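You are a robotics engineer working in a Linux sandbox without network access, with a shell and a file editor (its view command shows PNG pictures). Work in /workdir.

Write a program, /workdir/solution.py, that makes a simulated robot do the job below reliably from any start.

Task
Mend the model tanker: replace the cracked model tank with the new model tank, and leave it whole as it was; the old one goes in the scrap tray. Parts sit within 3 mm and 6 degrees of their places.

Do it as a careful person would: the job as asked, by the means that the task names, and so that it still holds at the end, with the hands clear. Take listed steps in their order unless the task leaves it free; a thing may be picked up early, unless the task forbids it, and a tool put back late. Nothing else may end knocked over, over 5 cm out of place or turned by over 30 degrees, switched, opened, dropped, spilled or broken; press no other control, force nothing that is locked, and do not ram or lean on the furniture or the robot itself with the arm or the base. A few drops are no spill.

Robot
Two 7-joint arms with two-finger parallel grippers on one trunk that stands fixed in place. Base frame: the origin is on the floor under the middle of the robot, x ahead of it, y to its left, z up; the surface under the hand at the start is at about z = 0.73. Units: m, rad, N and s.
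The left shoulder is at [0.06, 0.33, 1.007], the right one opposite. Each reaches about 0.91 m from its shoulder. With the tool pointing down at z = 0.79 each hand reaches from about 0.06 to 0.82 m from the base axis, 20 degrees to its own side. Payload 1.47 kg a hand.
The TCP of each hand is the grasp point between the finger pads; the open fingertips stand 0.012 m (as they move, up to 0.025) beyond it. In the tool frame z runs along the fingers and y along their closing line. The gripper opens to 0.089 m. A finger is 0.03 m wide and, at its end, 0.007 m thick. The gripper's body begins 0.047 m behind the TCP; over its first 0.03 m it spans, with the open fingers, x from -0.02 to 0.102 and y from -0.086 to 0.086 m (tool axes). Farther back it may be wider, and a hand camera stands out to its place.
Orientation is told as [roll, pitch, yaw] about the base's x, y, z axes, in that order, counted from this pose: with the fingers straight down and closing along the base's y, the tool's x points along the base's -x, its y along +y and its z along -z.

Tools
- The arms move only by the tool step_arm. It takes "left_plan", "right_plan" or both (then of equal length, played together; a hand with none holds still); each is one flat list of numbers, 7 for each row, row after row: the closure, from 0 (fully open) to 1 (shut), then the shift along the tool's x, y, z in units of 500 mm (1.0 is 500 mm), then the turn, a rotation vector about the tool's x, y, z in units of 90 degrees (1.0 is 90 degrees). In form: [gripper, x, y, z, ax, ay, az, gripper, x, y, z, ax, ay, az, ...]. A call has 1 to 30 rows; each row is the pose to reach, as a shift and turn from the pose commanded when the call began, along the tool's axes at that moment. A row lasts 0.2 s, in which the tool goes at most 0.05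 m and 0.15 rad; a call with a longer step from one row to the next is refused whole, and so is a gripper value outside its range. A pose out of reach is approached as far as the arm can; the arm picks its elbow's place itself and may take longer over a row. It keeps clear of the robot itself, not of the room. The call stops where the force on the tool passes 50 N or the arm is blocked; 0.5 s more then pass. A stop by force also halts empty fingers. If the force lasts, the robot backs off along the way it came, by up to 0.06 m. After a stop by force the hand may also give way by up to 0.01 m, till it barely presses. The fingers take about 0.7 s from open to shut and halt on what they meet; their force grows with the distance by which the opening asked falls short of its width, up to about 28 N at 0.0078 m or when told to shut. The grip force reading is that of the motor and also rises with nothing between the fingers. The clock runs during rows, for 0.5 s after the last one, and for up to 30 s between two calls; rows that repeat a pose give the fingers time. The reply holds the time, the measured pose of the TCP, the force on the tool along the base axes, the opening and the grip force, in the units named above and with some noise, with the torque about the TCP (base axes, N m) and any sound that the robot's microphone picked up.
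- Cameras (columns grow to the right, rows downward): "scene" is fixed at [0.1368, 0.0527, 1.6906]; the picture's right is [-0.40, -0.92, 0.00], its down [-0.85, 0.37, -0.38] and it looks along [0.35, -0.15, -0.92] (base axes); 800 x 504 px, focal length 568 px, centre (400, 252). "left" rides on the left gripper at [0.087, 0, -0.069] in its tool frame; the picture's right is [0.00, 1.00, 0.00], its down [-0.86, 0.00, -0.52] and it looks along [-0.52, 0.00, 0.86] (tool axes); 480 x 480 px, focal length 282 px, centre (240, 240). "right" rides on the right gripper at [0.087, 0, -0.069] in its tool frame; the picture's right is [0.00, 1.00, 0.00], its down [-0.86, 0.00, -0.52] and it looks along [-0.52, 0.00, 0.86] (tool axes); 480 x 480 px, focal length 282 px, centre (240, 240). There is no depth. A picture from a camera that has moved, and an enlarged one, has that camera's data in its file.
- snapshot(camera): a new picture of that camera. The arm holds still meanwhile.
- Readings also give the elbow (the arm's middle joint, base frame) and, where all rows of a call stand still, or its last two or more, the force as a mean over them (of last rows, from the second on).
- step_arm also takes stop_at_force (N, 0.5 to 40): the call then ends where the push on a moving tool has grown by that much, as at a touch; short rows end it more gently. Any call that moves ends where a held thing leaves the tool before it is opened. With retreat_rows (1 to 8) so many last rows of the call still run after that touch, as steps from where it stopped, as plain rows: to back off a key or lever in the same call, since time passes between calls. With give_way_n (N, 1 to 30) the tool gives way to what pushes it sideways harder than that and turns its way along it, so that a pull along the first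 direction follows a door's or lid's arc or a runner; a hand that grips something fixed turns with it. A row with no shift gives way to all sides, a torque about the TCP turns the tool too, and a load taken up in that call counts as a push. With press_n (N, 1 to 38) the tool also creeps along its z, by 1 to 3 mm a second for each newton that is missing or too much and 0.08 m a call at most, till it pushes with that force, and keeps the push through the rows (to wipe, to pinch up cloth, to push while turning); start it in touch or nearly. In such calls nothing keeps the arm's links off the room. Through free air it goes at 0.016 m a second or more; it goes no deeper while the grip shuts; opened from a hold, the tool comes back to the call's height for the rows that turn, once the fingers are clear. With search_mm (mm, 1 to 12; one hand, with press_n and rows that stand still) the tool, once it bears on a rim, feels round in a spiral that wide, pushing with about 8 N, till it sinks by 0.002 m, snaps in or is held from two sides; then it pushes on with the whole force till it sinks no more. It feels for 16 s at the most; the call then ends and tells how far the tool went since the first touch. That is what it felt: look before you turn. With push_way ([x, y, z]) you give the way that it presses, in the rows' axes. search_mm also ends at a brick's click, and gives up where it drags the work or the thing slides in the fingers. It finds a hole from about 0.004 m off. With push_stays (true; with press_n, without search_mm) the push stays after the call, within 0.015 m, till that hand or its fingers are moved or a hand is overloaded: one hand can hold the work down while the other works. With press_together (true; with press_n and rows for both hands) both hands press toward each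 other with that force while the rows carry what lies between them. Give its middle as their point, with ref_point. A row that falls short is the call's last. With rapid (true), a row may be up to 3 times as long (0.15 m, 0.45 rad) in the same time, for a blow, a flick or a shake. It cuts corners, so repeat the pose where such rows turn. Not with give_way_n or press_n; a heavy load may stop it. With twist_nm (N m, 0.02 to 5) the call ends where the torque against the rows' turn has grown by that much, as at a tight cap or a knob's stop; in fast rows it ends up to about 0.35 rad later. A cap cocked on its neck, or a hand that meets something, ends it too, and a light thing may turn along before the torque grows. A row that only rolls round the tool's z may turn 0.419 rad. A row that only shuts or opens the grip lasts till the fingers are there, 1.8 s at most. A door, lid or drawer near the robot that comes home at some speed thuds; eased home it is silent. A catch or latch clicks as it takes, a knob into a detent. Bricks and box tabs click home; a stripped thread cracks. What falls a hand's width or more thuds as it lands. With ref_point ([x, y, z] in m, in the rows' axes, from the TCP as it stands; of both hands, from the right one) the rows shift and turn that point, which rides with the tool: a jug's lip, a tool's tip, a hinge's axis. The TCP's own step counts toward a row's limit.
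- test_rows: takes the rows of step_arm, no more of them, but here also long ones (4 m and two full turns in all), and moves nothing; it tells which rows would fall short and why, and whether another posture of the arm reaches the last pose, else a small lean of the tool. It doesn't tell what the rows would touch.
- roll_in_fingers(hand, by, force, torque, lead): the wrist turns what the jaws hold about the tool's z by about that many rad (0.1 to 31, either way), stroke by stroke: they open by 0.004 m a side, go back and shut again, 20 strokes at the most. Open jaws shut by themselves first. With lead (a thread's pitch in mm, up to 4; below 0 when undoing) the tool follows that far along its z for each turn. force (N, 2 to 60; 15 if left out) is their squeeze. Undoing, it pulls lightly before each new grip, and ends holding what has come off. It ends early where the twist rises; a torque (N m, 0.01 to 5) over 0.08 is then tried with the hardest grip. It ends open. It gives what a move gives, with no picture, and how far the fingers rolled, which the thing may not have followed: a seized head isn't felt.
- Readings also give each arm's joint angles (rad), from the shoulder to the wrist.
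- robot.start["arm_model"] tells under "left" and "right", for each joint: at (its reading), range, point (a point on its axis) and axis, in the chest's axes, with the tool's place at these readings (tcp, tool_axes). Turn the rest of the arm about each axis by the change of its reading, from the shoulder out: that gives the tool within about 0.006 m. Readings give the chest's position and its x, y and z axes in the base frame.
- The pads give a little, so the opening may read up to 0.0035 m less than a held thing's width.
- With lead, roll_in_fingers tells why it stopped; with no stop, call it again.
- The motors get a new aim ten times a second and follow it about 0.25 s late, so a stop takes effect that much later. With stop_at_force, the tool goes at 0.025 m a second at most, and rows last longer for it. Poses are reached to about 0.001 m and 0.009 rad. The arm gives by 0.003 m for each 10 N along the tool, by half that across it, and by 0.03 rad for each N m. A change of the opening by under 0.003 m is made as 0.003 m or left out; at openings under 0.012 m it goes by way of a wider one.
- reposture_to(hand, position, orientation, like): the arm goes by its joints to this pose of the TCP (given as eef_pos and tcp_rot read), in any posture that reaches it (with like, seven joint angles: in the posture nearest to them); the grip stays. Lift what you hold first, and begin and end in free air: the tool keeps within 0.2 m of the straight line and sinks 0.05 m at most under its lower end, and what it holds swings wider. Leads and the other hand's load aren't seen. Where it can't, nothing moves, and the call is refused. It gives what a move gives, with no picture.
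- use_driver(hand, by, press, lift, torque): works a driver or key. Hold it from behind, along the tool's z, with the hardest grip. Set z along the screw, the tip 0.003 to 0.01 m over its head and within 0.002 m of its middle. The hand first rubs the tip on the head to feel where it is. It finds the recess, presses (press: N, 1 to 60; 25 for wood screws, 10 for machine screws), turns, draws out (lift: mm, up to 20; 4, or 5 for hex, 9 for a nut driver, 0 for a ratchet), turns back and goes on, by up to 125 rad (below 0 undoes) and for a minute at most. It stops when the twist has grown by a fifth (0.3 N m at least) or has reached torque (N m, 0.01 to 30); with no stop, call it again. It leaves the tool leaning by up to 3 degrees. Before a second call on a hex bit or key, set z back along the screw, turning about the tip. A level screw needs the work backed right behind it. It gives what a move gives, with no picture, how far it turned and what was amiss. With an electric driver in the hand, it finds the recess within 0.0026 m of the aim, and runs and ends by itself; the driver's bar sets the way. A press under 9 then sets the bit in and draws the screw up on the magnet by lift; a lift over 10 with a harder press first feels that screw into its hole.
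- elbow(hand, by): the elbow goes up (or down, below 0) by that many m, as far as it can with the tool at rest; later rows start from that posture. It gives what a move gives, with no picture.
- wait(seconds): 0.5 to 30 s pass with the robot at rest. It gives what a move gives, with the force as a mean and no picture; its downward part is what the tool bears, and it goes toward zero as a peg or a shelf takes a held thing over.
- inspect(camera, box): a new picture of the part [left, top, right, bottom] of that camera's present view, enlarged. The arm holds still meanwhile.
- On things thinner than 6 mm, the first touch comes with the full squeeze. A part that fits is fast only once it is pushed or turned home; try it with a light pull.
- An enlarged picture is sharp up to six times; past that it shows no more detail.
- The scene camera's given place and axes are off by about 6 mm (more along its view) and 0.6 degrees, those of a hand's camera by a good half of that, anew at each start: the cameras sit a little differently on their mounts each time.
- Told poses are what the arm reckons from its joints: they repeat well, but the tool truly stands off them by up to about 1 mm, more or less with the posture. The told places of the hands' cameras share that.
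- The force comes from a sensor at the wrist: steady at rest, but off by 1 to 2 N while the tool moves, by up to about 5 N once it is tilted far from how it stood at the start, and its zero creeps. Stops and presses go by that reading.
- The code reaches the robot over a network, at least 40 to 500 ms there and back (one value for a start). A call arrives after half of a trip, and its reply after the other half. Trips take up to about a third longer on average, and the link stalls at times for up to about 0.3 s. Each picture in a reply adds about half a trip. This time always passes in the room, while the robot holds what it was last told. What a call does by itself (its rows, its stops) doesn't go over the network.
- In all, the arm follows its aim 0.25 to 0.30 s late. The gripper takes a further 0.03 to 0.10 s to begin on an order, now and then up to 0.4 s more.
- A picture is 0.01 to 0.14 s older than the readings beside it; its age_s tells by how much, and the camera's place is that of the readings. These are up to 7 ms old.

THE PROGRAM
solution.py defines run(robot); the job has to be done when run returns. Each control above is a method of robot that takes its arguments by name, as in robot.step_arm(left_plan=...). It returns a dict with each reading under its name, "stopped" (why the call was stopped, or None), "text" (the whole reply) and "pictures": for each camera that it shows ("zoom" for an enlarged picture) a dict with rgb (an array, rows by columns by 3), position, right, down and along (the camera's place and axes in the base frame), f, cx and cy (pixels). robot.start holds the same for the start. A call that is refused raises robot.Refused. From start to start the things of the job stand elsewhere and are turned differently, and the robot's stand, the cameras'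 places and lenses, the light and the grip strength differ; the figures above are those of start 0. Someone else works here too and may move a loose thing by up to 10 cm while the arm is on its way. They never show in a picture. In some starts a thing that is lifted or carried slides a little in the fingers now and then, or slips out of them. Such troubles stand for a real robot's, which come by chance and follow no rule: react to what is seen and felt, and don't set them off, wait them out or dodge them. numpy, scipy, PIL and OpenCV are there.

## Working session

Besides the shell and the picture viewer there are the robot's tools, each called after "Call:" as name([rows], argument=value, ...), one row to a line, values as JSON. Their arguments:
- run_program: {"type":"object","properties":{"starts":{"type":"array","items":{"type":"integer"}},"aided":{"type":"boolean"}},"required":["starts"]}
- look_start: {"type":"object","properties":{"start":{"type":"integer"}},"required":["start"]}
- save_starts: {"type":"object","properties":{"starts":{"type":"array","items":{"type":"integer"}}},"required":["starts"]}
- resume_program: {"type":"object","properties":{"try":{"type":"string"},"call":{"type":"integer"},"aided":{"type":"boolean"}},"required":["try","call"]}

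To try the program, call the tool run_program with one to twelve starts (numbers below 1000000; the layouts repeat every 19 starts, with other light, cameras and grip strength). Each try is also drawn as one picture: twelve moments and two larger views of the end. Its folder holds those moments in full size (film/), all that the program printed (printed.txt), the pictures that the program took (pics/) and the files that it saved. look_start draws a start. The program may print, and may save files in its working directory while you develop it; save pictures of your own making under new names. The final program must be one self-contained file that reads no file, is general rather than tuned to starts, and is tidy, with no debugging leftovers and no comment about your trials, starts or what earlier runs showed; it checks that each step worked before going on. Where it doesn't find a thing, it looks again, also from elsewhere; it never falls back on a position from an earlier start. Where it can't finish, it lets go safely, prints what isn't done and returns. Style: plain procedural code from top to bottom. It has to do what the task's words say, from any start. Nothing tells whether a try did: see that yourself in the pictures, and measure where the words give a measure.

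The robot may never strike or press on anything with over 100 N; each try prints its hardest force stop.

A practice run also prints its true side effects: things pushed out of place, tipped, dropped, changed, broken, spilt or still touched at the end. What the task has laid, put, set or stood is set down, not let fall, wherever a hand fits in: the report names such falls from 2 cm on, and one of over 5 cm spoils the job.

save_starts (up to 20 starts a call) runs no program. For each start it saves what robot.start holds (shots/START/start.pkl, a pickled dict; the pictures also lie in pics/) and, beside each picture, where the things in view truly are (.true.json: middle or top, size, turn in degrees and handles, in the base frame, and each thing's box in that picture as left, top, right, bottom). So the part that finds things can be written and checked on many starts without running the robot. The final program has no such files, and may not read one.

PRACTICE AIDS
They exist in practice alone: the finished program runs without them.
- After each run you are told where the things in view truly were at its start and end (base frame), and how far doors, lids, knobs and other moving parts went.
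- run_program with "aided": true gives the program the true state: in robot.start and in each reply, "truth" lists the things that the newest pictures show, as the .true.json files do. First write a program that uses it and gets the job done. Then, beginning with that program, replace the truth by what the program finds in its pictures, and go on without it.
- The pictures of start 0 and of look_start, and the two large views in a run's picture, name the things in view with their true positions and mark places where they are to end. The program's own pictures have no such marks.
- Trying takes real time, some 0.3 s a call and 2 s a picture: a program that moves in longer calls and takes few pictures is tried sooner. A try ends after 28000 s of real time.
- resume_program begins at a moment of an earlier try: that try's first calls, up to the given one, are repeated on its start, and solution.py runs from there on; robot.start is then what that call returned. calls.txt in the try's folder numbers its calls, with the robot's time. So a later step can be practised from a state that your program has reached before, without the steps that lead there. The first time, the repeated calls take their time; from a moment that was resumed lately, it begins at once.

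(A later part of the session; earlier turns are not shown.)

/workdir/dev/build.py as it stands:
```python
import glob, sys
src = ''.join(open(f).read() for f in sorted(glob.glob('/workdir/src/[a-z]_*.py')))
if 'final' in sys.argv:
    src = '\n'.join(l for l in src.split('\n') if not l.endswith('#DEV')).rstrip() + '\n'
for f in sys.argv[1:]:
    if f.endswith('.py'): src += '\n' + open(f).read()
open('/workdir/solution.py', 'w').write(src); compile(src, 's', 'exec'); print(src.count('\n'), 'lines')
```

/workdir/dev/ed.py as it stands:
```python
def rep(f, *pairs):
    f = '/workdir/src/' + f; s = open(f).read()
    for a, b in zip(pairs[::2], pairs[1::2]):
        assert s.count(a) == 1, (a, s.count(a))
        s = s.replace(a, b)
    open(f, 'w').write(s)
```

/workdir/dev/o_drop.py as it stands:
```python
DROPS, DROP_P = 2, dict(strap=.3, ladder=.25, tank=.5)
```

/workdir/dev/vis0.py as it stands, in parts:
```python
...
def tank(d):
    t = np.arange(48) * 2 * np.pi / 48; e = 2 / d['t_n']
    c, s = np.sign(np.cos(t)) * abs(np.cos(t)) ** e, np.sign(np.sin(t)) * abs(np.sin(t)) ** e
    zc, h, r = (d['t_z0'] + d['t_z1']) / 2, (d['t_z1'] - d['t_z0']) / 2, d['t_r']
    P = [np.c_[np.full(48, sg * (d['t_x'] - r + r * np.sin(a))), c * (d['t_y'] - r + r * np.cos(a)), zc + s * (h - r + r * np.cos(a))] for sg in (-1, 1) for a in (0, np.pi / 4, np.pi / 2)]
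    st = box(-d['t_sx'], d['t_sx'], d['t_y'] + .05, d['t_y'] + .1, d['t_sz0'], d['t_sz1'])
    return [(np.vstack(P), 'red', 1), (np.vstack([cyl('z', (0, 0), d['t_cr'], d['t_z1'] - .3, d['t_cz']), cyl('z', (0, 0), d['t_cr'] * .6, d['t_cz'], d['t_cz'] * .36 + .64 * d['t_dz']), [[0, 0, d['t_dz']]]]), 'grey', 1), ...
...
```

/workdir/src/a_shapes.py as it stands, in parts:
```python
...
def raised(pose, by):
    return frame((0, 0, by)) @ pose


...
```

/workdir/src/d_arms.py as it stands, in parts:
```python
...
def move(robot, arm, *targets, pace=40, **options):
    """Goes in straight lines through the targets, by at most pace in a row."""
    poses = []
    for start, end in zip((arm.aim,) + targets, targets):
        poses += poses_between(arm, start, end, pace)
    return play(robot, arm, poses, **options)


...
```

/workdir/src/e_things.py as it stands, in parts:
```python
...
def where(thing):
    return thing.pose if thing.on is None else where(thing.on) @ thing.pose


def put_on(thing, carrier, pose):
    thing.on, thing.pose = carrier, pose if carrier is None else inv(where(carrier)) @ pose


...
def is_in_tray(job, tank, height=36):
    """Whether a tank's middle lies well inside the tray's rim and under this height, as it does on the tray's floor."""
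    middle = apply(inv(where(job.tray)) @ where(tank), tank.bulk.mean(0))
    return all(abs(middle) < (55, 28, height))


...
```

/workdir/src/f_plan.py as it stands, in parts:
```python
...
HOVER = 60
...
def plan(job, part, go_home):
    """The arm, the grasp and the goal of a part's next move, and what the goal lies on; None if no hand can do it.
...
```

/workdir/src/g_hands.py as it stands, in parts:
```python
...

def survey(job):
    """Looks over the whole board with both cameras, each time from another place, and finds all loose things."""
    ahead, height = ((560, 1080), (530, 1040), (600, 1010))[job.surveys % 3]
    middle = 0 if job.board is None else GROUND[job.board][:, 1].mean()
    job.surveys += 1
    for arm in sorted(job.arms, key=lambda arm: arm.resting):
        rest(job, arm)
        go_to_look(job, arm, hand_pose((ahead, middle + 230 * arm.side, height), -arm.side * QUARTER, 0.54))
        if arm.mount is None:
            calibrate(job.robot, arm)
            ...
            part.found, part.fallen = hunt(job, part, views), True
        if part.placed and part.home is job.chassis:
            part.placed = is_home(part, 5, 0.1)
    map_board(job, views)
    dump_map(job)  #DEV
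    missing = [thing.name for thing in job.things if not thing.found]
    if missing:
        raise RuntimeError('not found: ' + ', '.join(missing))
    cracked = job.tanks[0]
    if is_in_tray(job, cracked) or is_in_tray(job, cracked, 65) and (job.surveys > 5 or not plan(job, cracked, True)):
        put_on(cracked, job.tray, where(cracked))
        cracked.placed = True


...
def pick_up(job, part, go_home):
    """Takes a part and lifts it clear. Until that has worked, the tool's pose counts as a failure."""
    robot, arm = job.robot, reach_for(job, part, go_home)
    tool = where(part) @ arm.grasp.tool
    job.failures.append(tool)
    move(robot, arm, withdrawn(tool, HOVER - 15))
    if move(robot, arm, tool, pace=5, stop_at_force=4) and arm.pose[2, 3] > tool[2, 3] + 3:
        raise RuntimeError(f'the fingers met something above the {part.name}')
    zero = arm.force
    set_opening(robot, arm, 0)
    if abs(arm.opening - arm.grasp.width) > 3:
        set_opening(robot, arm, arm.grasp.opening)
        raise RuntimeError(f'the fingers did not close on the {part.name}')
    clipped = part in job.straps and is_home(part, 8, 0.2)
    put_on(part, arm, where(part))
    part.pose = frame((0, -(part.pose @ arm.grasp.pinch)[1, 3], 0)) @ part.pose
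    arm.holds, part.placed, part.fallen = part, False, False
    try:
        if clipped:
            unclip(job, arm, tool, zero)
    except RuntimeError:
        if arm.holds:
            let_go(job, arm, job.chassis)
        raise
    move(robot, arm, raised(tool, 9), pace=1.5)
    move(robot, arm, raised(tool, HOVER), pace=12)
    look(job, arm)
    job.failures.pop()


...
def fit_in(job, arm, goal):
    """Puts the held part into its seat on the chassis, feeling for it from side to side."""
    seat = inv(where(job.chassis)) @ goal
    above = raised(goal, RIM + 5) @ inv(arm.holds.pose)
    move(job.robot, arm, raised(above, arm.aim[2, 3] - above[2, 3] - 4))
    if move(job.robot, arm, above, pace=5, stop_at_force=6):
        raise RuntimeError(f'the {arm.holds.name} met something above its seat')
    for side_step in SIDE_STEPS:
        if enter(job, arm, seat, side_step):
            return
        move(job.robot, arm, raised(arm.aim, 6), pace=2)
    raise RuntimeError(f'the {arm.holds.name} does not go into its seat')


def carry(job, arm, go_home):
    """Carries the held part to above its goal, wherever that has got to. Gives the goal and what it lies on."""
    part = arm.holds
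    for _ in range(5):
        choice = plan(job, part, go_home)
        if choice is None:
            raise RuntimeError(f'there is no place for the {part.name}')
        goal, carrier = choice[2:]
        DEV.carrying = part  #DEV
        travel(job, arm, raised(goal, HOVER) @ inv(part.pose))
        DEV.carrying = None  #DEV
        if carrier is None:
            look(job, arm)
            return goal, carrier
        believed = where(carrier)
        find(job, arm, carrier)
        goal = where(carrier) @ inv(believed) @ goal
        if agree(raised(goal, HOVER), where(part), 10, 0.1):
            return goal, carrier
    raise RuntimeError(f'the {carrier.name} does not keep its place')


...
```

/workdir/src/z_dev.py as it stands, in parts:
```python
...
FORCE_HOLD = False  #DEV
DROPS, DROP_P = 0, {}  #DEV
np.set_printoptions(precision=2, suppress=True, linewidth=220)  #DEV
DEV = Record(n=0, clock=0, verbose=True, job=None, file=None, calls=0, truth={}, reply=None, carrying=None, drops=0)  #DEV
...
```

```bash
cd /workdir; dev/sum.sh 036 | cut -c1-260; grep -n -B6 -A3 'TROUBLE' runs/036_start4[45]/log.txt | grep -v judge | cut -d: -f2- | cut -c1-260 | sed 's/^runs.036_//'
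```

```text
== 036_start44
{chassis s0.49} 
 19.4 ladder False R.2 HOLD[-1.1, -0.0, -2.2, -0.0, -0.2, -0.1] R.1 st-2.3 pk 
 61.7 rear strap False R.2 <pop> p4.5:0.3 p9:0.4 R.1 st-1.2 pk 
 105.8 front strap False R.3 <pop> p4.5:0.1 p9:0.1 R.3 st-1.1 pk 
 152.5 cracked tank True R.2 R.1 st1.0 OK -0.2 1.9 0.7 
 186.9 new tank True L.0 L.0 st-0.2 pk 
 224.3 new tank True R.2 !! the new tank slipped out of the fingers 
 288.0 new tank True L.2w59c8 !! the new tank slipped out of the fingers 
 367.0 new tank True L.0w59c8 L.0w59c8 st-0.9 pk 
 420.6 new tank True R.2 R.1 d-0.2 OK -0.2 -0.4 -1.2 
 470.3 front strap True R.2 R.2 d0.2 <snap> P25.7 OK -0.1 0.0 -0.2 
 542.0 rear strap True R.0 R.0 d0.4 <snap> P15.6 OK 0.1 -0.1 0.1 
 603.8 ladder True R.2 R.2 d-0.3 OK -0.5 -0.3 0.1 END
== 036_start45

 17.8 ladder False R.0 HOLD[0.1, -0.1, -2.4, 0.0, -0.1, 0.1] R.0 st-1.5 pk 
 56.8 rear strap False R.0 <pop> p4.5:-0.4 p9:0.1 R.0 !! the rear strap slipped out of the fingers 
 161.0 rear strap False L.9 HOLD[0.3, -0.1, 5.9, -0.0, 2.7, -0.0] L.0 HOLD[4.2, 0.0, -2.7, 0.0, -4.2, -0.0] st-0.3 pk 
 210.7 rear strap False L.5 {rear s0.42} L.5 st-0.1 pk 
 247.3 front strap False R.3 <pop> p4.5:-0.2 p9:0.2 R.3 st-0.4 pk 
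 284.2 cracked tank True R.0 R.0 st-1.2 OK 0.3 -2.4 -1.4 
 314.4 new tank True L.3 L.3 d-0.7 OK -0.4 0.6 -0.9 
 359.4 front strap True R.0 R.0 d0.7 <snap> P14.8 OK 0.1 0.0 0.3 
 421.9 rear strap True R.0 R.0 HOLD[0.3, 0.0, -6.9, 0.0, -0.6, 0.0] d0.8 <snap> P30.3 OK 0.5 -0.1 0.2 
 489.8 ladder True R.0 R.0 d0.1 OK -0.1 -0.4 0.3 END
== 036_start46

 19.5 ladder False R.0 R.0 st-1.2 pk 
 64.3 rear strap False R.0 <pop> p4.5:-0.1 p9:-0.3 R.0 st-0.9 pk 
 104.8 front strap False R.3 <pop> p4.5:0.0 p9:-0.2 R.3 st-0.1 pk 
 142.5 cracked tank True R.0 R.0 st-1.1 OK 0.2 -2.2 -0.5 
 176.3 new tank True R.0 R.0 d-0.5 OK -0.5 -0.3 -1.0 
 225.1 front strap True R.0 R.0 d0.3 <snap> P15.6 OK 0.0 0.1 0.1 
 298.2 rear strap True R.0 R.0 d0.2 <snap> P16.7 OK 0.1 0.0 -0.3 
 364.7 ladder True R.0 R.0 d-0.5 OK -0.4 0.2 0.6 END
== 036_start47

 18.5 ladder False R.0 R.0 st-1.6 pk 
 54.0 rear strap False R.0 <pop> p4.5:-0.2 p9:-0.3 R.0 st-1.0 pk 
 93.4 front strap False L.0 p4.5:-5.7 <pop> BR p6:-0.5 p10:-0.2 p14:0.0 L.0 st-1.0 pk 
 155.8 cracked tank True R.0 R.0 HOLD[0.1, -0.0, 4.4, -0.0, -0.1, 0.0] st-0.7 OK -2.0 -1.5 0.3 
 191.8 new tank True L.0 L.0 d-0.8 OK 0.7 0.3 -1.5 
 230.4 front strap True L.0 HOLD[0.2, 0.0, -5.9, 0.0, 0.3, -0.0] L.0 HOLD[-0.1, 0.0, -5.6, 0.0, 0.2, 0.0] d0.2 <snap> P21.8 OK 0.1 0.3 -0.2 
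 288.7 rear strap True R.0 R.0 HOLD[0.5, 0.0, -3.7, -0.0, -0.5, -0.0] d-0.0 <snap> P30.0 OK 0.2 0.1 -0.1 
 361.1 ladder True R.0 R.0 d-0.1 OK -0.1 0.4 -0.0 {chassis s0.49} END
== 036_start48

 19.7 ladder False L.0 L.0 L.0 st-0.7 pk 
 73.7 rear strap False R.0 <pop> p4.5:0.0 p9:0.1 R.0 st-0.0 pk 
 111.8 front strap False L.2 <pop> p4.5:-0.3 p9:0.0 HOLD[-2.5, 0.1, -1.4, 0.0, 1.3, -0.0] L.1 st-0.5 pk 
 154.3 cracked tank True R.2 R.1 st0.9 OK -0.6 -1.3 -1.2 
 189.7 new tank True L.0 L.0 d-0.4 OK 0.0 0.5 -1.7 
 238.0 front strap True R.0 R.0 d0.2 <snap> P23.4 OK 0.0 0.3 -0.0 
 307.8 rear strap True R.0 R.0 {chassis s0.49} d0.0 <snap> P29.7 OK 0.0 -0.1 -0.2 
 377.6 ladder True R.0 R.0 d-0.3 OK -1.0 0.2 0.3 {chassis s0.49} END
== 036_start49

 18.6 ladder False L.0 L.0 st-0.7 pk 
 61.2 rear strap False R.0 <pop> p4.5:0.1 p9:-0.1 R.0 st-1.0 pk 
 96.8 front strap False L.0 p4.5:-6.4 <pop> BR p6:-0.8 p10:-0.4 p14:-0.3 L.0 st-0.5 pk 
 163.2 cracked tank True R.0 R.0 st0.1 OK -1.6 0.1 -0.5 
 200.6 new tank True L.0 L.0 d-0.6 OK -0.0 -0.6 -1.5 
 247.9 front strap True L.0 L.0 d0.6 <snap> P24.4 OK -0.2 -0.1 -0.1 
 302.5 rear strap True L.0 L.0 d0.0 <snap> P27.0 OK 0.4 -0.5 -0.4 
 374.6 ladder True L.0 L.0 d-0.4 OK 0.5 0.1 0.1 END
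== 036_start50

 20.1 ladder False R.0 R.0 st-1.4 pk 
 62.9 rear strap False R.0 <pop> p4.5:-0.2 p9:-0.2 R.0 st-0.9 pk 
 99.9 front strap False R.3 p4.5:-6.2 <pop> BR p6:-0.5 p10:-0.5 p14:-0.3 R.3 st-0.3 pk 
 178.1 cracked tank True R.0 R.0 st0.9 OK 0.1 -2.2 -0.7 
 208.3 new tank True L.2 L.2 st-0.3 pk 
 246.0 new tank True R.3 R.3 d-0.5 OK -0.3 -0.3 -1.2 
 294.5 front strap True R.0 R.0 d0.7 <snap> P27.0 OK 0.2 -0.0 0.4 
 366.7 rear strap True R.0 R.0 d0.8 <snap> P20.1 OK -0.0 0.2 0.5 
 430.3 ladder True R.0 R.0 d0.1 OK 0.0 0.5 0.4 {chassis s0.43} END
== 036_start51
{chassis s0.43} 
 18.1 ladder False L.0 L.0 L.0 st-0.0 pk 
 63.1 rear strap False R.0 <pop> p4.5:0.1 p9:0.0 R.0 HOLD[-0.8, 0.0, -6.3, 0.0, -0.9, 0.0] st-1.0 pk 
 98.6 front strap False L.0 p4.5:-5.6 <pop> BR p6:-0.5 p10:-0.3 p14:-0.4 L.0 st-0.2 pk 
 163.1 cracked tank True R.0 HOLD[0.7, 0.0, -3.2, 0.0, 0.2, -0.1] R.0 st0.2 OK 2.2 0.2 -0.1 
 199.1 new tank True L.0 L.0 d-0.9 OK -0.1 -0.5 -1.4 
 244.2 front strap True L.0 L.0 d0.3 <snap> P21.5 OK 0.2 0.1 -0.3 
 299.8 rear strap True R.0 HOLD[-0.6, 0.1, -4.2, 0.0, -0.4, -0.0] R.0 HOLD[0.3, -0.1, -6.1, -0.0, -1.1, -0.0] d0.8 <snap> P26.1 OK 0.5 -0.1 0.4 
 361.8 ladder True R.0 R.0 d0.3 OK -0.6 0.5 0.0 END
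== 036_start52

 17.8 ladder False R.0 R.0 st-2.0 pk 
 55.0 rear strap False R.0 <pop> p4.5:-0.3 p9:-0.3 R.0 HOLD[0.2, -0.0, -6.1, 0.0, -1.0, 0.0] st-1.6 pk 
 91.7 front strap False L.0 <pop> p4.5:0.1 p9:-0.3 L.0 HOLD[-0.3, 0.0, -8.0, 0.0, -0.2, -0.0] st-1.0 pk 
 125.3 cracked tank True R.0 R.0 st-0.8 OK 0.0 -2.7 -0.9 
 162.8 new tank True L.0 L.0 d-0.9 OK -0.1 -0.2 -1.5 
 202.5 front strap True L.0 L.0 d0.3 <snap> P19.9 OK -0.0 -0.0 -0.1 
 257.1 rear strap True R.0 R.0 d0.9 <snap> P12.9 OK 0.2 -0.1 0.1 
 320.4 ladder True R.0 R.0 d-0.6 OK -0.3 0.5 0.2 END
== 036_start53

 19.4 ladder False L.0 L.0 st-0.6 pk 
 63.8 rear strap False R.0 <pop> p4.5:0.0 p9:0.0 R.0 st-0.9 pk 
 100.2 front strap False L.0 <pop> p4.5:0.2 p9:-0.2 L.0 st-0.3 pk 
 134.6 cracked tank True R.0 R.0 st-1.1 OK -0.4 3.4 0.3 
 173.2 new tank True L.0 L.0 d-0.5 OK -0.1 -0.4 -1.3 
 215.9 front strap True L.0 L.0 d-0.1 <snap> P17.8 OK 0.2 0.1 -0.5 
 271.8 rear strap True L.0 L.0 d-0.5 <snap> P16.8 OK 0.4 -0.5 -0.5 
 340.9 ladder True L.0 L.0 d0.7 OK 0.3 0.2 0.5 END
== 036_start54

 19.4 ladder False L.0 L.0 st-1.9 pk 
 66.0 rear strap False R.0 <pop> p4.5:0.0 p9:0.0 R.0 st-0.2 pk 
 105.5 front strap False L.0 <pop> p4.5:-0.4 p9:0.2 L.0 st-0.9 pk 
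 142.2 cracked tank True R.0 R.0 st0.8 OK 0.4 -2.3 0.2 
 183.8 new tank True L.0 L.0 d1.6 OK 0.0 0.5 0.8 
 228.6 front strap True L.0 L.0 d0.6 <snap> P16.4 OK -0.1 -0.0 0.1 
 291.3 rear strap True R.0 R.0 d5.4 d0.1 <snap> P24.8 OK -0.1 0.2 -0.0 
 373.6 ladder True R.0 R.0 d0.3 OK -0.1 0.2 0.2 {chassis s0.46} END
== 036_start55
{chassis s0.49} 
 19.2 ladder False R.0 R.0 st-1.8 pk 
 58.6 rear strap False R.0 <pop> p4.5:0.1 p9:-0.1 R.0 st-1.3 pk 
 93.6 front strap False L.2 <pop> p4.5:0.0 p9:-0.5 HOLD[-2.1, 0.1, -1.4, 0.0, 0.1, 0.0] L.1 st-1.0 pk 
 137.1 cracked tank True R.0 R.0 st-1.6 OK -0.3 -2.4 -1.5 
 176.2 new tank True L.2 L.2 d0.0 OK -0.4 0.4 0.3 
 217.5 front strap True L.2 L.1 d0.8 <snap> P14.6 OK -0.3 0.1 -0.0 
 280.7 rear strap True R.0 R.0 d1.0 <snap> P16.2 OK 0.0 0.2 0.5 
 344.5 ladder True R.0 R.0 d-0.7 OK -0.1 0.1 -0.1 END
start44/log.txt-246- 233.8 locate new tank 0.88 [ 562.3  188.   736.7 -109.     0. ] ERR [ 1.3 -1.  -1.6] yaw 0.0 tilt 0
start44/log.txt-247- 235.8       c104 right [562.  185.9 826. ] off [ 0.4 -0.1  0.1] F [0.1, 0.0, 0.4] open 71.9 elb -0.178 q3 0.42  
start44/log.txt-248- 238.4       c105 right [561.3 186.4 780.4] off [-0.3  0.4 -0.5] F [-0.2, -0.1, 0.2] open 71.9 elb -0.1718 q3 0.40  
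start44/log.txt-249- 240.5       c106 right [561.3 186.5 780.9] off [-0.3  0.5 -0. ] F [-0.2, -0.1, 0.3] open 54.1 elb -0.1719 q3 0.40  
start44/log.txt-250- 242.7       c107 right [561.1 186.4 790.8] off [-0.5  0.4  0.9] F [0.2, 0.2, -0.3] open 54.1 elb -0.1739 q3 0.40  
 the held thing left the tool
252: 244.6 TROUBLE the new tank slipped out of the fingers
start44/log.txt-253- 247.9       c109 right [560.5 186.6 901.4] off [-0.5  0.   0.4] F [-0.2, -0.2, 0.1] open 0.0 elb -0.1812 q3 0.43  
start44/log.txt-254- 249.1       c110 right [561.2 186.1 938.5] off [ 0.2 -0.5  0.5] F [-0.1, 0.1, 0.1] open 0.0 elb -0.1799 q3 0.44  
start44/log.txt-255- 252.3       c111 right [ 500.4 -309.5 1060. ] off [0.4 0.5 0. ] F [0.0, 0.1, 0.5] open 0.0 elb -0.33 q3 -0.01  
--
start44/log.txt-334- 313.1 locate new tank 0.87 [ 568.1  207.2  749.1 -113.6   53.6] ERR [ 0.8  0.6 -1.1] yaw 0.4 tilt 51
start44/log.txt-335- 315.2       c131 left [590.  199.8 821. ] off [-0.8  0.4 -0.6] F [-0.1, 0.3, 0.1] open 76.9 elb 0.3319 q3 0.31  
start44/log.txt-336- 317.8       c132 left [589.1 200.7 776.4] off [-0.3  0.7 -0.2] F [-0.2, -0.4, 0.2] open 76.9 elb 0.3319 q3 0.29  
start44/log.txt-337- 319.9       c133 left [589.3 200.6 776.8] off [-0.1  0.6  0.2] F [0.0, -0.4, 0.3] open 58.1 elb 0.3319 q3 0.29  
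start44/log.txt-338- 322.1       c134 left [589.2 199.7 785.9] off [-0.2 -0.3  0.3] F [-0.1, -0.3, -0.4] open 58.1 elb 0.332 q3 0.30  
 the held thing left the tool
340: 324.3 TROUBLE the new tank slipped out of the fingers
start44/log.txt-341- 327.5       c136 left [591.4 199.5 897.3] off [0.2 0.2 0.3] F [0.0, -0.4, -0.4] open 0.0 elb 0.329 q3 0.31  
start44/log.txt-342- 328.9       c137 left [591.1 199.3 937.8] off [-0.1  0.  -0.3] F [-0.2, 0.1, -0.3] open 0.0 elb 0.3279 q3 0.31  
start44/log.txt-343- 331.7       c138 left [ 329.3  400.  1056.1] off [-0.7  0.  -0.9] F [0.0, 0.0, 0.6] open 0.0 elb 0.295 q3 -0.01  
--
start45/log.txt-96-  75.3       c37 right [ 669.  -107.1  842.2] off [ 0.8 -0.1  0.2] F [0.2, -0.3, 0.1] open 62.4 elb -0.175 q3 -0.68  
start45/log.txt-97-  77.1       c38 right [ 668.3 -106.8  893. ] off [ 0.1  0.2 -0. ] F [0.1, -0.3, 0.5] open 62.4 elb -0.1839 q3 -0.70  
start45/log.txt-98-  77.1 view 9 c39
start45/log.txt-99-  77.1 hold rear strap [0.79] [ 0.14  0.03 -0.91  0.01 -0.34 -0.01]
start45/log.txt-100-  77.1 plan rear strap 6.6 right tilt 0.00 0.00 w 62 c 0 cam 1.0 to [ 560.  -170.   739.    -1.3    0. ] None stretch [604, 457]
 the held thing left the tool
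102:  82.9 TROUBLE the rear strap slipped out of the fingers
start45/log.txt-103-  86.2       c41 right [ 560.4 -169.8  907.7] off [-0.5  0.2 -0.6] F [0.1, -0.5, 0.0] open 0.0 elb -0.255 q3 -0.59  
start45/log.txt-104-  87.2       c42 right [ 560.7 -170.1  939.4] off [-0.2 -0.1  0.4] F [0.3, -0.3, 0.2] open 0.0 elb -0.2631 q3 -0.59  
start45/log.txt-105-  89.2       c43 right [ 499.7 -310.5 1060. ] off [-0.3 -0.5  0. ] F [0.6, 0.2, 0.4] open 0.0 elb -0.329 q3 0.02  
```

```bash
cd /workdir; python - <<'E'
exec(open('dev/ed.py').read())
rep('g_hands.py', """    cracked = job.tanks[0]
    if is_in_tray(job, cracked) or is_in_tray(job, cracked, 65) and (job.surveys > 5 or not plan(job, cracked, True)):
        put_on(cracked, job.tray, where(cracked))
        cracked.placed = True
""", """    if may_stay_in_tray(job, job.tanks[0]):
        put_on(job.tanks[0], job.tray, where(job.tanks[0]))
        job.tanks[0].placed = True
""", """def survey(job):
""", """def may_stay_in_tray(job, tank):
    \"\"\"A tank that has fallen into the tray, or leans on its rim, is set down afresh if that can be done.\"\"\"
    if is_in_tray(job, tank) and not tank.fallen:
        return True
    return is_in_tray(job, tank, 65) and (job.surveys > 5 or plan(job, tank, go_home=True) is None)


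def survey(job):
""", """    move(robot, arm, raised(tool, HOVER), pace=12)
""", """    DEV.carrying = part if 'lift' in PHASES else None  #DEV
    move(robot, arm, raised(tool, HOVER), pace=12)
""", "        DEV.carrying = part  #DEV", "        DEV.carrying = part if 'carry' in PHASES else None  #DEV",
"""    if move(job.robot, arm, above, pace=5, stop_at_force=6):
""", """    DEV.carrying = arm.holds if 'lower' in PHASES else None  #DEV
    if move(job.robot, arm, above, pace=5, stop_at_force=6):
""")
rep('z_dev.py', "DROPS, DROP_P = 0, {}  #DEV", "DROPS, DROP_P, PHASES = 0, {}, ['carry']  #DEV")
E
cat dev/o_drop.py; echo "DROPS, DROP_P, PHASES = 3, dict(tank=.35, strap=.3, ladder=.4), ['lift']" > dev/o_lift.py;  echo "DROPS, DROP_P, PHASES = 3, dict(tank=.7, strap=.5, ladder=.7), ['lower']" > dev/o_lower.py; python dev/build.py dev/o_lift.py
```

```text
DROPS, DROP_P = 2, dict(strap=.3, ladder=.25, tank=.5)
1738 lines
```

Call:
run_program(starts=[56,57,58,59,60,61], aided=true)

```text
start 56: the program ran to its end; ended at 683 s after 296 calls; force stops 0; side effects: none; picture: runs/037_start56/film.png
truly, at the start (base frame, m): model tanker chassis middle [0.59, -0.048, 0.79], turned -85.0 degrees; new model tank middle [0.491, 0.242, 0.765], turned 22.0 degrees; tanker ladder middle [0.591, -0.066, 0.842], turned -85.0 degrees; model tank strap middle [0.588, -0.03, 0.814], turned -85.0 degrees; model tank strap middle [0.594, -0.102, 0.814], turned -85.0 degrees; cracked model tank middle [0.591, -0.066, 0.81], turned -85.0 degrees; scrap tin top [0.512, -0.349, 0.743], turned -87.0 degrees; scrap tray middle [0.512, -0.349, 0.751], turned -87.0 degrees; tanker project board middle [0.508, -0.089, 0.739], turned -87.0 degrees
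truly, at the end (base frame, m): model tanker chassis middle [0.589, -0.048, 0.79], turned -85.0 degrees; new model tank middle [0.591, -0.067, 0.81], turned -85.0 degrees; tanker ladder middle [0.591, -0.065, 0.842], turned -85.0 degrees; model tank strap middle [0.588, -0.031, 0.814], turned -85.0 degrees; model tank strap middle [0.594, -0.102, 0.814], turned -85.0 degrees; cracked model tank middle [0.512, -0.349, 0.769], turned 94.0 degrees; scrap tin top [0.512, -0.349, 0.743], turned -87.0 degrees; scrap tray middle [0.512, -0.349, 0.751], turned -87.0 degrees; tanker project board middle [0.508, -0.089, 0.739], turned -87.0 degrees; tanker leaflet middle [0.821, -0.057, 0.863], turned -86.0 degrees
Trouble: the rear strap slipped out of the fingers
Trouble: the front strap slipped out of the fingers
Trouble: the ladder slipped out of the fingers
The tanker is mended.

start 57: the program ran to its end; ended at 1333 s after 534 calls; force stops 0; side effects: none; picture: runs/037_start57/film.png
truly, at the start (base frame, m): model tanker chassis middle [0.42, 0.019, 0.79], turned -87.0 degrees; new model tank middle [0.499, 0.227, 0.765], turned -35.0 degrees; tanker ladder middle [0.421, 0.001, 0.842], turned -87.0 degrees; model tank strap middle [0.419, 0.037, 0.814], turned -87.0 degrees; model tank strap middle [0.423, -0.035, 0.814], turned -87.0 degrees; cracked model tank middle [0.421, 0.001, 0.81], turned -87.0 degrees; scrap tin top [0.485, -0.279, 0.743], turned -91.0 degrees; scrap tray middle [0.485, -0.279, 0.751], turned -91.0 degrees; tanker project board middle [0.501, -0.019, 0.739], turned -91.0 degrees
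truly, at the end (base frame, m): model tanker chassis middle [0.421, 0.019, 0.79], turned -86.0 degrees; new model tank middle [0.422, 0.002, 0.81], turned 94.0 degrees; tanker ladder middle [0.422, 0.002, 0.842], turned -86.0 degrees; model tank strap middle [0.424, -0.035, 0.814], turned 93.0 degrees; model tank strap middle [0.42, 0.037, 0.814], turned -86.0 degrees; cracked model tank middle [0.605, -0.205, 0.769], turned -96.0 degrees; scrap tray middle [0.61, -0.206, 0.751], turned 86.0 degrees; tanker project board middle [0.501, -0.019, 0.739], turned -91.0 degrees; tanker leaflet middle [0.85, -0.057, 0.863], turned -91.0 degrees
Trouble: the ladder slipped out of the fingers
Trouble: the cracked tank is not where it was
Trouble: the rear strap does not keep its place
Trouble: not found: scrap tray
Trouble: the cracked tank slipped out of the fingers
Trouble: the front strap slipped out of the fingers
The tanker is mended.

start 58: the program ran to its end; ended at 584 s after 283 calls; force stops 0; side effects: none; picture: runs/037_start58/film.png
truly, at the start (base frame, m): model tanker chassis middle [0.66, -0.056, 0.79], turned -91.0 degrees; new model tank middle [0.652, 0.235, 0.765], turned -124.0 degrees; tanker ladder middle [0.66, -0.074, 0.842], turned -91.0 degrees; model tank strap middle [0.66, -0.038, 0.814], turned -91.0 degrees; model tank strap middle [0.659, -0.11, 0.814], turned -91.0 degrees; cracked model tank middle [0.66, -0.074, 0.81], turned -91.0 degrees; scrap tin top [0.562, -0.328, 0.743], turned -91.0 degrees; scrap tray middle [0.562, -0.328, 0.751], turned -91.0 degrees; tanker project board middle [0.575, -0.068, 0.739], turned -91.0 degrees
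truly, at the end (base frame, m): model tanker chassis middle [0.659, -0.056, 0.79], turned -91.0 degrees; new model tank middle [0.658, -0.074, 0.81], turned 88.0 degrees; tanker ladder middle [0.658, -0.073, 0.842], turned -91.0 degrees; model tank strap middle [0.659, -0.038, 0.814], turned -91.0 degrees; model tank strap middle [0.658, -0.11, 0.814], turned -91.0 degrees; cracked model tank middle [0.559, -0.33, 0.769], turned 90.0 degrees; scrap tin top [0.562, -0.328, 0.743], turned -91.0 degrees; scrap tray middle [0.562, -0.328, 0.751], turned -91.0 degrees; tanker project board middle [0.575, -0.068, 0.739], turned -91.0 degrees; tanker leaflet middle [0.894, 0.02, 0.863], turned -81.0 degrees
Trouble: the rear strap slipped out of the fingers
Trouble: the cracked tank slipped out of the fingers
The tanker is mended.

start 59: the program ran to its end; ended at 1192 s after 453 calls; force stops 0; side effects: none; picture: runs/037_start59/film.png
truly, at the start (base frame, m): model tanker chassis middle [0.593, 0.032, 0.79], turned -91.0 degrees; new model tank middle [0.587, 0.315, 0.765], turned 75.0 degrees; tanker ladder middle [0.593, 0.014, 0.842], turned -91.0 degrees; model tank strap middle [0.594, 0.05, 0.814], turned -91.0 degrees; model tank strap middle [0.592, -0.022, 0.814], turned -91.0 degrees; cracked model tank middle [0.593, 0.014, 0.81], turned -91.0 degrees; scrap tin top [0.505, -0.23, 0.743], turned -91.0 degrees; scrap tray middle [0.505, -0.23, 0.751], turned -91.0 degrees; tanker project board middle [0.519, 0.03, 0.739], turned -91.0 degrees
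truly, at the end (base frame, m): model tanker chassis middle [0.593, 0.031, 0.79], turned -91.0 degrees; new model tank middle [0.592, 0.013, 0.81], turned 89.0 degrees; tanker ladder middle [0.465, 0.165, 0.744], turned -136.0 degrees; model tank strap middle [0.586, 0.214, 0.769], turned -91.0 degrees; model tank strap middle [0.456, 0.168, 0.769], turned 40.0 degrees; cracked model tank middle [0.506, -0.229, 0.769], turned 90.0 degrees; scrap tin top [0.505, -0.23, 0.743], turned -91.0 degrees; scrap tray middle [0.505, -0.23, 0.751], turned -91.0 degrees
Trouble: the ladder slipped out of the fingers
Trouble: the rear strap found no firm place to stand
Trouble: the rear strap found no firm place to stand
Trouble: the new tank slipped out of the fingers
Trouble: the front strap slipped out of the fingers
Trouble: not found: front strap
Trouble: not found: front strap
Trouble: not found: front strap
Trouble: not found: front strap
Trouble: not found: front strap
Trouble: not found: front strap
Trouble: not found: front strap
Not in place: front strap, rear strap, ladder

start 60: the program ran to its end; ended at 852 s after 379 calls; force stops 0; side effects: none; picture: runs/037_start60/film.png
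truly, at the start (base frame, m): model tanker chassis middle [0.458, 0.048, 0.79], turned -100.0 degrees; new model tank middle [0.6, 0.155, 0.765], turned 47.0 degrees; tanker ladder middle [0.455, 0.03, 0.842], turned -100.0 degrees; model tank strap middle [0.461, 0.066, 0.814], turned -100.0 degrees; model tank strap middle [0.449, -0.005, 0.814], turned -100.0 degrees; cracked model tank middle [0.455, 0.03, 0.81], turned -100.0 degrees; scrap tin top [0.588, -0.032, 0.743], turned 97.0 degrees; tanker project board middle [0.51, 0.067, 0.739], turned -97.0 degrees; scrap tray middle [0.588, -0.032, 0.751], turned 97.0 degrees
truly, at the end (base frame, m): model tanker chassis middle [0.455, 0.047, 0.79], turned -101.0 degrees; new model tank middle [0.452, 0.03, 0.81], turned 79.0 degrees; tanker ladder middle [0.452, 0.03, 0.842], turned -101.0 degrees; model tank strap middle [0.459, 0.065, 0.814], turned -101.0 degrees; model tank strap middle [0.445, -0.006, 0.814], turned -101.0 degrees; cracked model tank middle [0.588, -0.03, 0.769], turned 97.0 degrees; scrap tin top [0.588, -0.032, 0.743], turned 97.0 degrees; scrap tray middle [0.588, -0.032, 0.751], turned 97.0 degrees; tanker project board middle [0.51, 0.068, 0.739], turned -97.0 degrees; tanker leaflet middle [0.842, 0.144, 0.863], turned -87.0 degrees
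Trouble: the rear strap slipped out of the fingers
Trouble: the new tank slipped out of the fingers
Trouble: the front strap slipped out of the fingers
The tanker is mended.

start 61: the program ran to its end; ended at 932 s after 372 calls; force stops 0; side effects: none; picture: runs/037_start61/film.png
truly, at the start (base frame, m): model tanker chassis middle [0.463, -0.028, 0.79], turned -96.0 degrees; new model tank middle [0.489, 0.172, 0.765], turned -20.0 degrees; tanker ladder middle [0.461, -0.046, 0.842], turned -96.0 degrees; model tank strap middle [0.465, -0.011, 0.814], turned -96.0 degrees; model tank strap middle [0.457, -0.082, 0.814], turned -96.0 degrees; cracked model tank middle [0.461, -0.046, 0.81], turned -96.0 degrees; scrap tin top [0.485, -0.316, 0.743], turned -93.0 degrees; scrap tray middle [0.485, -0.316, 0.751], turned -93.0 degrees; tanker project board middle [0.508, -0.057, 0.739], turned -93.0 degrees
truly, at the end (base frame, m): model tanker chassis middle [0.519, 0.195, 0.794], turned 175.0 degrees; new model tank middle [0.5, 0.197, 0.813], turned 175.0 degrees; tanker ladder middle [0.583, -0.121, 0.744], turned -96.0 degrees; model tank strap middle [0.486, -0.001, 0.769], turned -49.0 degrees; model tank strap middle [0.524, 0.194, 0.822], turned -5.0 degrees; cracked model tank middle [0.484, -0.317, 0.769], turned -93.0 degrees; scrap tin top [0.485, -0.316, 0.743], turned -93.0 degrees; scrap tray middle [0.485, -0.316, 0.751], turned -93.0 degrees; tanker project board middle [0.508, -0.057, 0.739], turned -93.0 degrees
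Trouble: the rear strap slipped out of the fingers
Trouble: not found: rear strap
Trouble: the rear strap found no firm place to stand
Trouble: the rear strap found no firm place to stand
Trouble: the rear strap found no firm place to stand
Trouble: the rear strap found no firm place to stand
Trouble: the rear strap slipped out of the fingers
Trouble: stopped in row 4 (left hand): the held thing left the tool; the commanded pose is now the measured one
Trouble: the rear strap found no firm place to stand
Trouble: the front strap slipped out of the fingers
Trouble: the chassis has moved
Trouble: the chassis has moved
Not in place: front strap, rear strap, ladder
```

```bash
cd /workdir; dev/sum.sh 037_start61 | cut -c1-330; grep -E 'locate (rear|chassis)|TROUBLE|====|DROP|plan|hold|stand' runs/037_start61/log.txt | cut -c1-170 | head -90
```

```text
== 037_start61

 19.8 ladder False R.0 R.0 HOLD[0.5, 0.0, -3.0, -0.0, 0.0, -0.1] st-0.9 pk 
 59.9 rear strap False R.0 <pop> p4.5:-0.3 p9:-0.3 R.0 st-0.6 pk 
 96.5 front strap False L.0 <pop> p4.5:-0.3 p9:-0.1 L.0 HOLD[-0.1, 0.0, -5.6, 0.0, -0.1, -0.0] st-1.1 pk 
 135.2 cracked tank True R.0 R.0 HOLD[-0.2, -0.1, 4.2, -0.0, 0.2, 0.2] st-1.1 OK 0.2 1.1 -1.2 
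 172.2 new tank True R.0 R.0 d-0.5 OK -0.2 0.3 -1.1 
 217.9 front strap True L.0 HOLD[0.5, -0.0, -10.2, -0.0, 0.4, 0.0] L.0 d0.7 <snap> P16.8 OK -0.0 0.0 0.1 
 280.2 rear strap True L.0 !! the rear strap slipped out of the fingers {rear s0.09} {rear s0.15} {rear s0.12} !! not found: rear strap {rear s0.08} 
 499.7 rear strap False L.0 L.0 st45.1 !! the rear strap found no firm place to stand L.0 <pop> st53.6 !! the rear strap found no firm place to stand L.0 HOLD[-0.6, -0.1, 2.2, 0.0, -0.2, -0.0] st75.8 !! the rear strap found no firm place to stand L.0 HOLD[-7.5, 0.1, 12.1, -0.0, -0.8, 0.0] st88.6 !! the rear strap found no firm p
 649.8 rear strap False R.6w62c6 {rear s0.44} R.5w62c6 st4.6 !! the rear strap found no firm place to stand R.9w62c6 HOLD[0.5, 0.0, -3.8, 0.0, -0.9, 0.1] st0.9 pk 
 736.8 front strap True R.2 !! the front strap slipped out of the fingers 
 803.0 front strap True L.0 L.0 {chassis s0.38} !! the chassis has moved L.2 st-2.3 pk 
 883.7 front strap True R.2 R.1 {chassis s0.48} !! the chassis has moved END GAVE UP
  19.8 locate chassis 0.59 [461.5 -45.9 737.9 -96.    0.1] ERR [ 0.4 -0.  -0.7] yaw 0.0 tilt 0
  19.8 ==== ladder False
  19.8 plan ladder 6.3 right tilt 0.00 0.00 w 28 c 0 cam -1.0 to [ 584.  -122.   738.7  -96.     0. ] None stretch [447, 492]
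  31.7 locate chassis 0.78 [462.2 -46.2 739.6 -95.9   0.1] ERR [ 1.  -0.3  1. ] yaw 0.1 tilt 0
  41.9 hold ladder [0.74] [-0.01 -0.01 -1.22 -0.01 -0.21 -0.08]
  41.9 plan ladder 6.3 right tilt 0.00 0.00 w 28 c 0 cam -1.0 to [ 584.  -122.   738.9  -95.9    0. ] None stretch [473, 492]
  47.9 hold ladder [0.88] [ 0.48  0.02 -3.02 -0.    0.03 -0.12]
  57.0 stand True dz -0.9
  59.9 ==== rear strap False
  59.9 plan rear strap 9.3 right tilt 0.00 0.00 w 62 c 0 cam 1.0 to [608.   46.  738.9  -5.9   0. ] None stretch [415, 595]
  68.0 locate chassis 0.70 [463.  -46.3 739.2 -96.    0.1] ERR [ 1.8 -0.5  0.6] yaw 0.0 tilt 0
  68.0 locate rear strap 0.67 [459.2 -82.3 784.1 -95.9   0.1] ERR [ 2.1 -0.3 -0.2] yaw 0.1 tilt 0
  80.6 hold rear strap [0.81] [ 0.29  0.02  0.04 -0.02  0.04 -0.01]
  80.6 plan rear strap 6.6 right tilt 0.00 0.00 w 62 c 0 cam 1.0 to [608.  46. 739.  -6.   0.] None stretch [438, 595]
  86.6 hold rear strap [0.88] [-0.35 -0.01 -0.58 -0.   -0.36 -0.  ]
  93.8 stand True dz -0.6
  96.5 locate rear strap 0.63 [608.5  46.1 738.7  -6.    0. ] ERR [ 1.5  0.1 -0.6] yaw 0.0 tilt 0
  96.5 ==== front strap False
  96.5 plan front strap 11.2 left tilt 0.00 0.00 w 62 c 0 cam -1.0 to [584. 262. 739. -51.   0.] None stretch [474, 461]
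 106.0 locate chassis 0.80 [461.2 -45.  738.1 -96.    0. ] ERR [ 0.   1.8 -0.5] yaw 0.0 tilt 0
 119.5 hold front strap [0.88] [ 0.35  0.03 -0.2   0.01  0.63 -0.01]
 119.5 plan front strap 8.1 left tilt 0.01 0.00 w 62 c 0 cam -1.0 to [584.  262.  738.8 -51.    0. ] None stretch [493, 461]
 125.0 hold front strap [0.89] [-0.07  0.01 -5.57  0.03 -0.12 -0.01]
 132.4 stand True dz -1.1
 135.2 ==== cracked tank True
 135.2 plan cracked tank 0.5 right tilt 0.00 0.00 w 54 c 0 cam -1.0 to [ 486.4 -316.6  743.3  -92.5    0. ] scrap tray stretch [434, 361]
 146.1 locate chassis 0.87 [462.6 -46.1 739.3 -96.    0.1] ERR [ 1.4 -0.2  0.7] yaw 0.0 tilt 0
 156.5 hold cracked tank [0.91] [ 0.14  0.13  0.14 -0.04 -0.13 -0.23]
 156.5 plan cracked tank 0.1 right tilt 0.01 0.00 w 54 c 0 cam -1.0 to [ 486.4 -316.6  743.3  -92.5    0. ] scrap tray stretch [459, 361]
 161.6 hold cracked tank [0.91] [-0.21 -0.15  4.21 -0.    0.18  0.17]
 169.3 stand True dz -1.1
 172.2 ==== new tank True
 172.2 plan new tank 0.0 right tilt 0.00 0.00 w 54 c 0 cam -1.0 to [462.6 -46.1 784.3 -96.    0.1] chassis stretch [591, 435]
 191.2 hold new tank [0.94] [-1.1  -0.05  0.54  0.01 -0.24  0.05]
 191.2 plan new tank 0.0 right tilt 0.00 0.00 w 54 c 0 cam -1.0 to [462.6 -46.1 784.3 -96.    0.1] chassis stretch [600, 435]
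 196.8 hold new tank [0.86] [-0.05  0.1  -0.    0.01  0.17  0.01]
 196.8 locate chassis 0.89 [462.5 -46.2 739.5 -96.    0. ] ERR [ 1.4 -0.4  0.9] yaw 0.0 tilt 0
 204.0 hold new tank [0.91] [-0.03  0.05  0.08  0.02 -0.04  0.  ]
 204.0 locate chassis 0.97 [461.9 -46.2 739.2 -96.1   0. ] ERR [ 0.9 -0.3  0.7] yaw -0.1 tilt 0
 217.9 locate chassis 0.84 [462.1 -46.1 739.3 -96.    0.1] ERR [ 1.  -0.2  0.6] yaw 0.0 tilt 0
 217.9 ==== front strap True
 217.9 plan front strap 0.4 left tilt 0.00 0.00 w 62 c 0 cam -1.0 to [465.9 -10.3 784.2 -96.    0.1] chassis stretch [461, 472]
 237.8 hold front strap [0.93] [  0.54  -0.03 -10.25  -0.02   0.37   0.01]
 237.8 plan front strap 0.0 left tilt 0.01 0.00 w 62 c 0 cam -1.0 to [465.9 -10.3 784.2 -96.    0.1] chassis stretch [475, 472]
 243.2 hold front strap [0.85] [-0.16  0.01  0.33  0.02 -0.19 -0.  ]
 243.2 locate chassis 0.84 [461.4 -45.  738.3 -96.    0. ] ERR [ 0.3  0.9 -0.3] yaw 0.0 tilt 0
 250.2 hold front strap [0.75] [ 0.08 -0.06  0.06 -0.01 -0.26  0.01]
 250.2 locate chassis 0.78 [461.3 -44.3 738.5 -96.    0.1] ERR [ 0.2  1.6 -0.1] yaw 0.0 tilt 0
 280.2 locate chassis 0.76 [461.3 -45.2 738.2 -96.    0. ] ERR [ 0.1  0.8 -0.4] yaw 0.0 tilt 0
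 280.2 ==== rear strap True
 280.2 plan rear strap 0.0 left tilt 0.00 0.00 w 62 c 0 cam 1.0 to [457.5 -80.9 783.2 -96.    0. ] chassis stretch [549, 513]
 290.7 locate rear strap 0.59 [607.1  47.6 737.9  -6.    0. ] ERR [ 0.1  1.6 -1.4] yaw 0.0 tilt 0
 303.4 TROUBLE the rear strap slipped out of the fingers
 323.8 locate chassis 0.73 [461.7 -45.9 737.9 -96.1   0.1] ERR [ 0.6  0.1 -0.7] yaw -0.1 tilt 0
 346.9 locate rear strap 0.09 [605.3  47.5 797.1  -5.8   0.5] ERR [-0.5  1.7 57.8] yaw 0.2 tilt 0
 378.9 locate rear strap 0.15 [605.3  47.  797.8  -6.    0.1] ERR [-0.6  1.  58.5] yaw 0.0 tilt 0
 412.0 locate rear strap 0.12 [605.4  47.  797.8  -6.    0.1] ERR [-0.6  1.  58.5] yaw 0.0 tilt 0
 412.0 TROUBLE not found: rear strap
 440.5 locate chassis 0.52 [460.9 -45.8 737.2 -96.3   0. ] ERR [-0.1  0.1 -1.4] yaw -0.3 tilt 0
 464.4 locate rear strap 0.08 [603.1  48.  799.2  -6.4   0.9] ERR [-3.4  2.  59.9] yaw -0.4 tilt 0
 499.7 locate rear strap 0.56 [465.7  -9.4 783.1 -95.7   0.5] ERR [ 0.5  0.7 -1.2] yaw 0.3 tilt 0
 499.7 ==== rear strap False
 499.7 plan rear strap 6.5 left tilt 0.01 0.00 w 62 c 0 cam -1.0 to [512.  166.  738.2 -96.3   0. ] None stretch [469, 414]
 514.7 locate rear strap 0.63 [465.5  -9.3 782.5 -95.7   0.4] ERR [ 0.3  0.7 -1.8] yaw 0.3 tilt 0
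 525.2 hold rear strap [0.59] [ 1.02 -0.01 -0.03 -0.03  0.13  0.01]
 525.2 plan rear strap 6.5 left tilt 0.01 0.00 w 62 c 0 cam -1.0 to [512.  166.  738.2 -96.3   0. ] None stretch [491, 414]
 530.1 hold rear strap [0.58] [-0.14 -0.04  0.19 -0.03 -0.11  0.01]
 533.8 stand True dz 45.1
 533.8 TROUBLE the rear strap found no firm place to stand
 537.0 plan rear strap 5.9 left tilt 0.00 0.00 w 62 c 0 cam -1.0 to [536.  190.  738.2 173.7   0. ] None stretch [448, 429]
 540.9 hold rear strap [0.65] [ 0.53  0.03 -0.34 -0.02 -0.08  0.01]
 544.1 stand True dz 53.6
 544.1 TROUBLE the rear strap found no firm place to stand
 548.1 plan rear strap 5.9 left tilt 0.01 0.00 w 62 c 0 cam -1.0 to [536.  190.  738.2 128.7   0. ] None stretch [466, 429]
 550.7 hold rear strap [0.26] [-0.57 -0.06  2.18  0.   -0.19 -0.02]
 553.7 stand True dz 75.8
 553.7 TROUBLE the rear strap found no firm place to stand
 556.9 plan rear strap 5.9 left tilt 0.04 0.00 w 62 c 0 cam -1.0 to [536.  190.  738.2 -51.3   0. ] None stretch [472, 429]
 564.0 hold rear strap [0.39] [-7.49  0.06 12.14 -0.02 -0.77  0.02]
 567.1 stand True dz 88.6
 567.1 TROUBLE the rear strap found no firm place to stand
 570.4 plan rear strap 5.9 left tilt 0.05 0.00 w 62 c 0 cam -1.0 to [512.  214.  738.2 173.7   0. ] None stretch [471, 400]
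 576.2 TROUBLE the rear strap slipped out of the fingers
 577.5 TROUBLE stopped in row 4 (left hand): the held thing left the tool; the commanded pose is now the measured one
 595.5 locate chassis 0.64 [500.2 198.3 738.6 175.6   0. ] ERR [-0.8  1.9 -4. ] yaw 0.6 tilt 2
 618.1 locate rear strap 0.46 [526.4  -8.4 749.  113.9  96.3] ERR [ 0.6  0.7 -0.2] yaw 46.9 tilt 90
 649.8 locate rear strap 0.51 [527.3  -9.7 746.6 112.7  91.5] ERR [ 1.6 -0.4 -0.2] yaw 45.7 tilt 90
 649.8 ==== rear strap False
 649.8 plan rear strap 24.2 right tilt 0.62 0.98 w 62 c 6 cam -1.0 to [512.   22.  738.3 175.6   0. ] None stretch [550, 369]
 674.9 locate rear strap 0.44 [ 527.1   -9.6  745.9 -127.3   90. ] ERR [ 1.4 -0.2 -0.1] yaw -14.3 tilt 90
```

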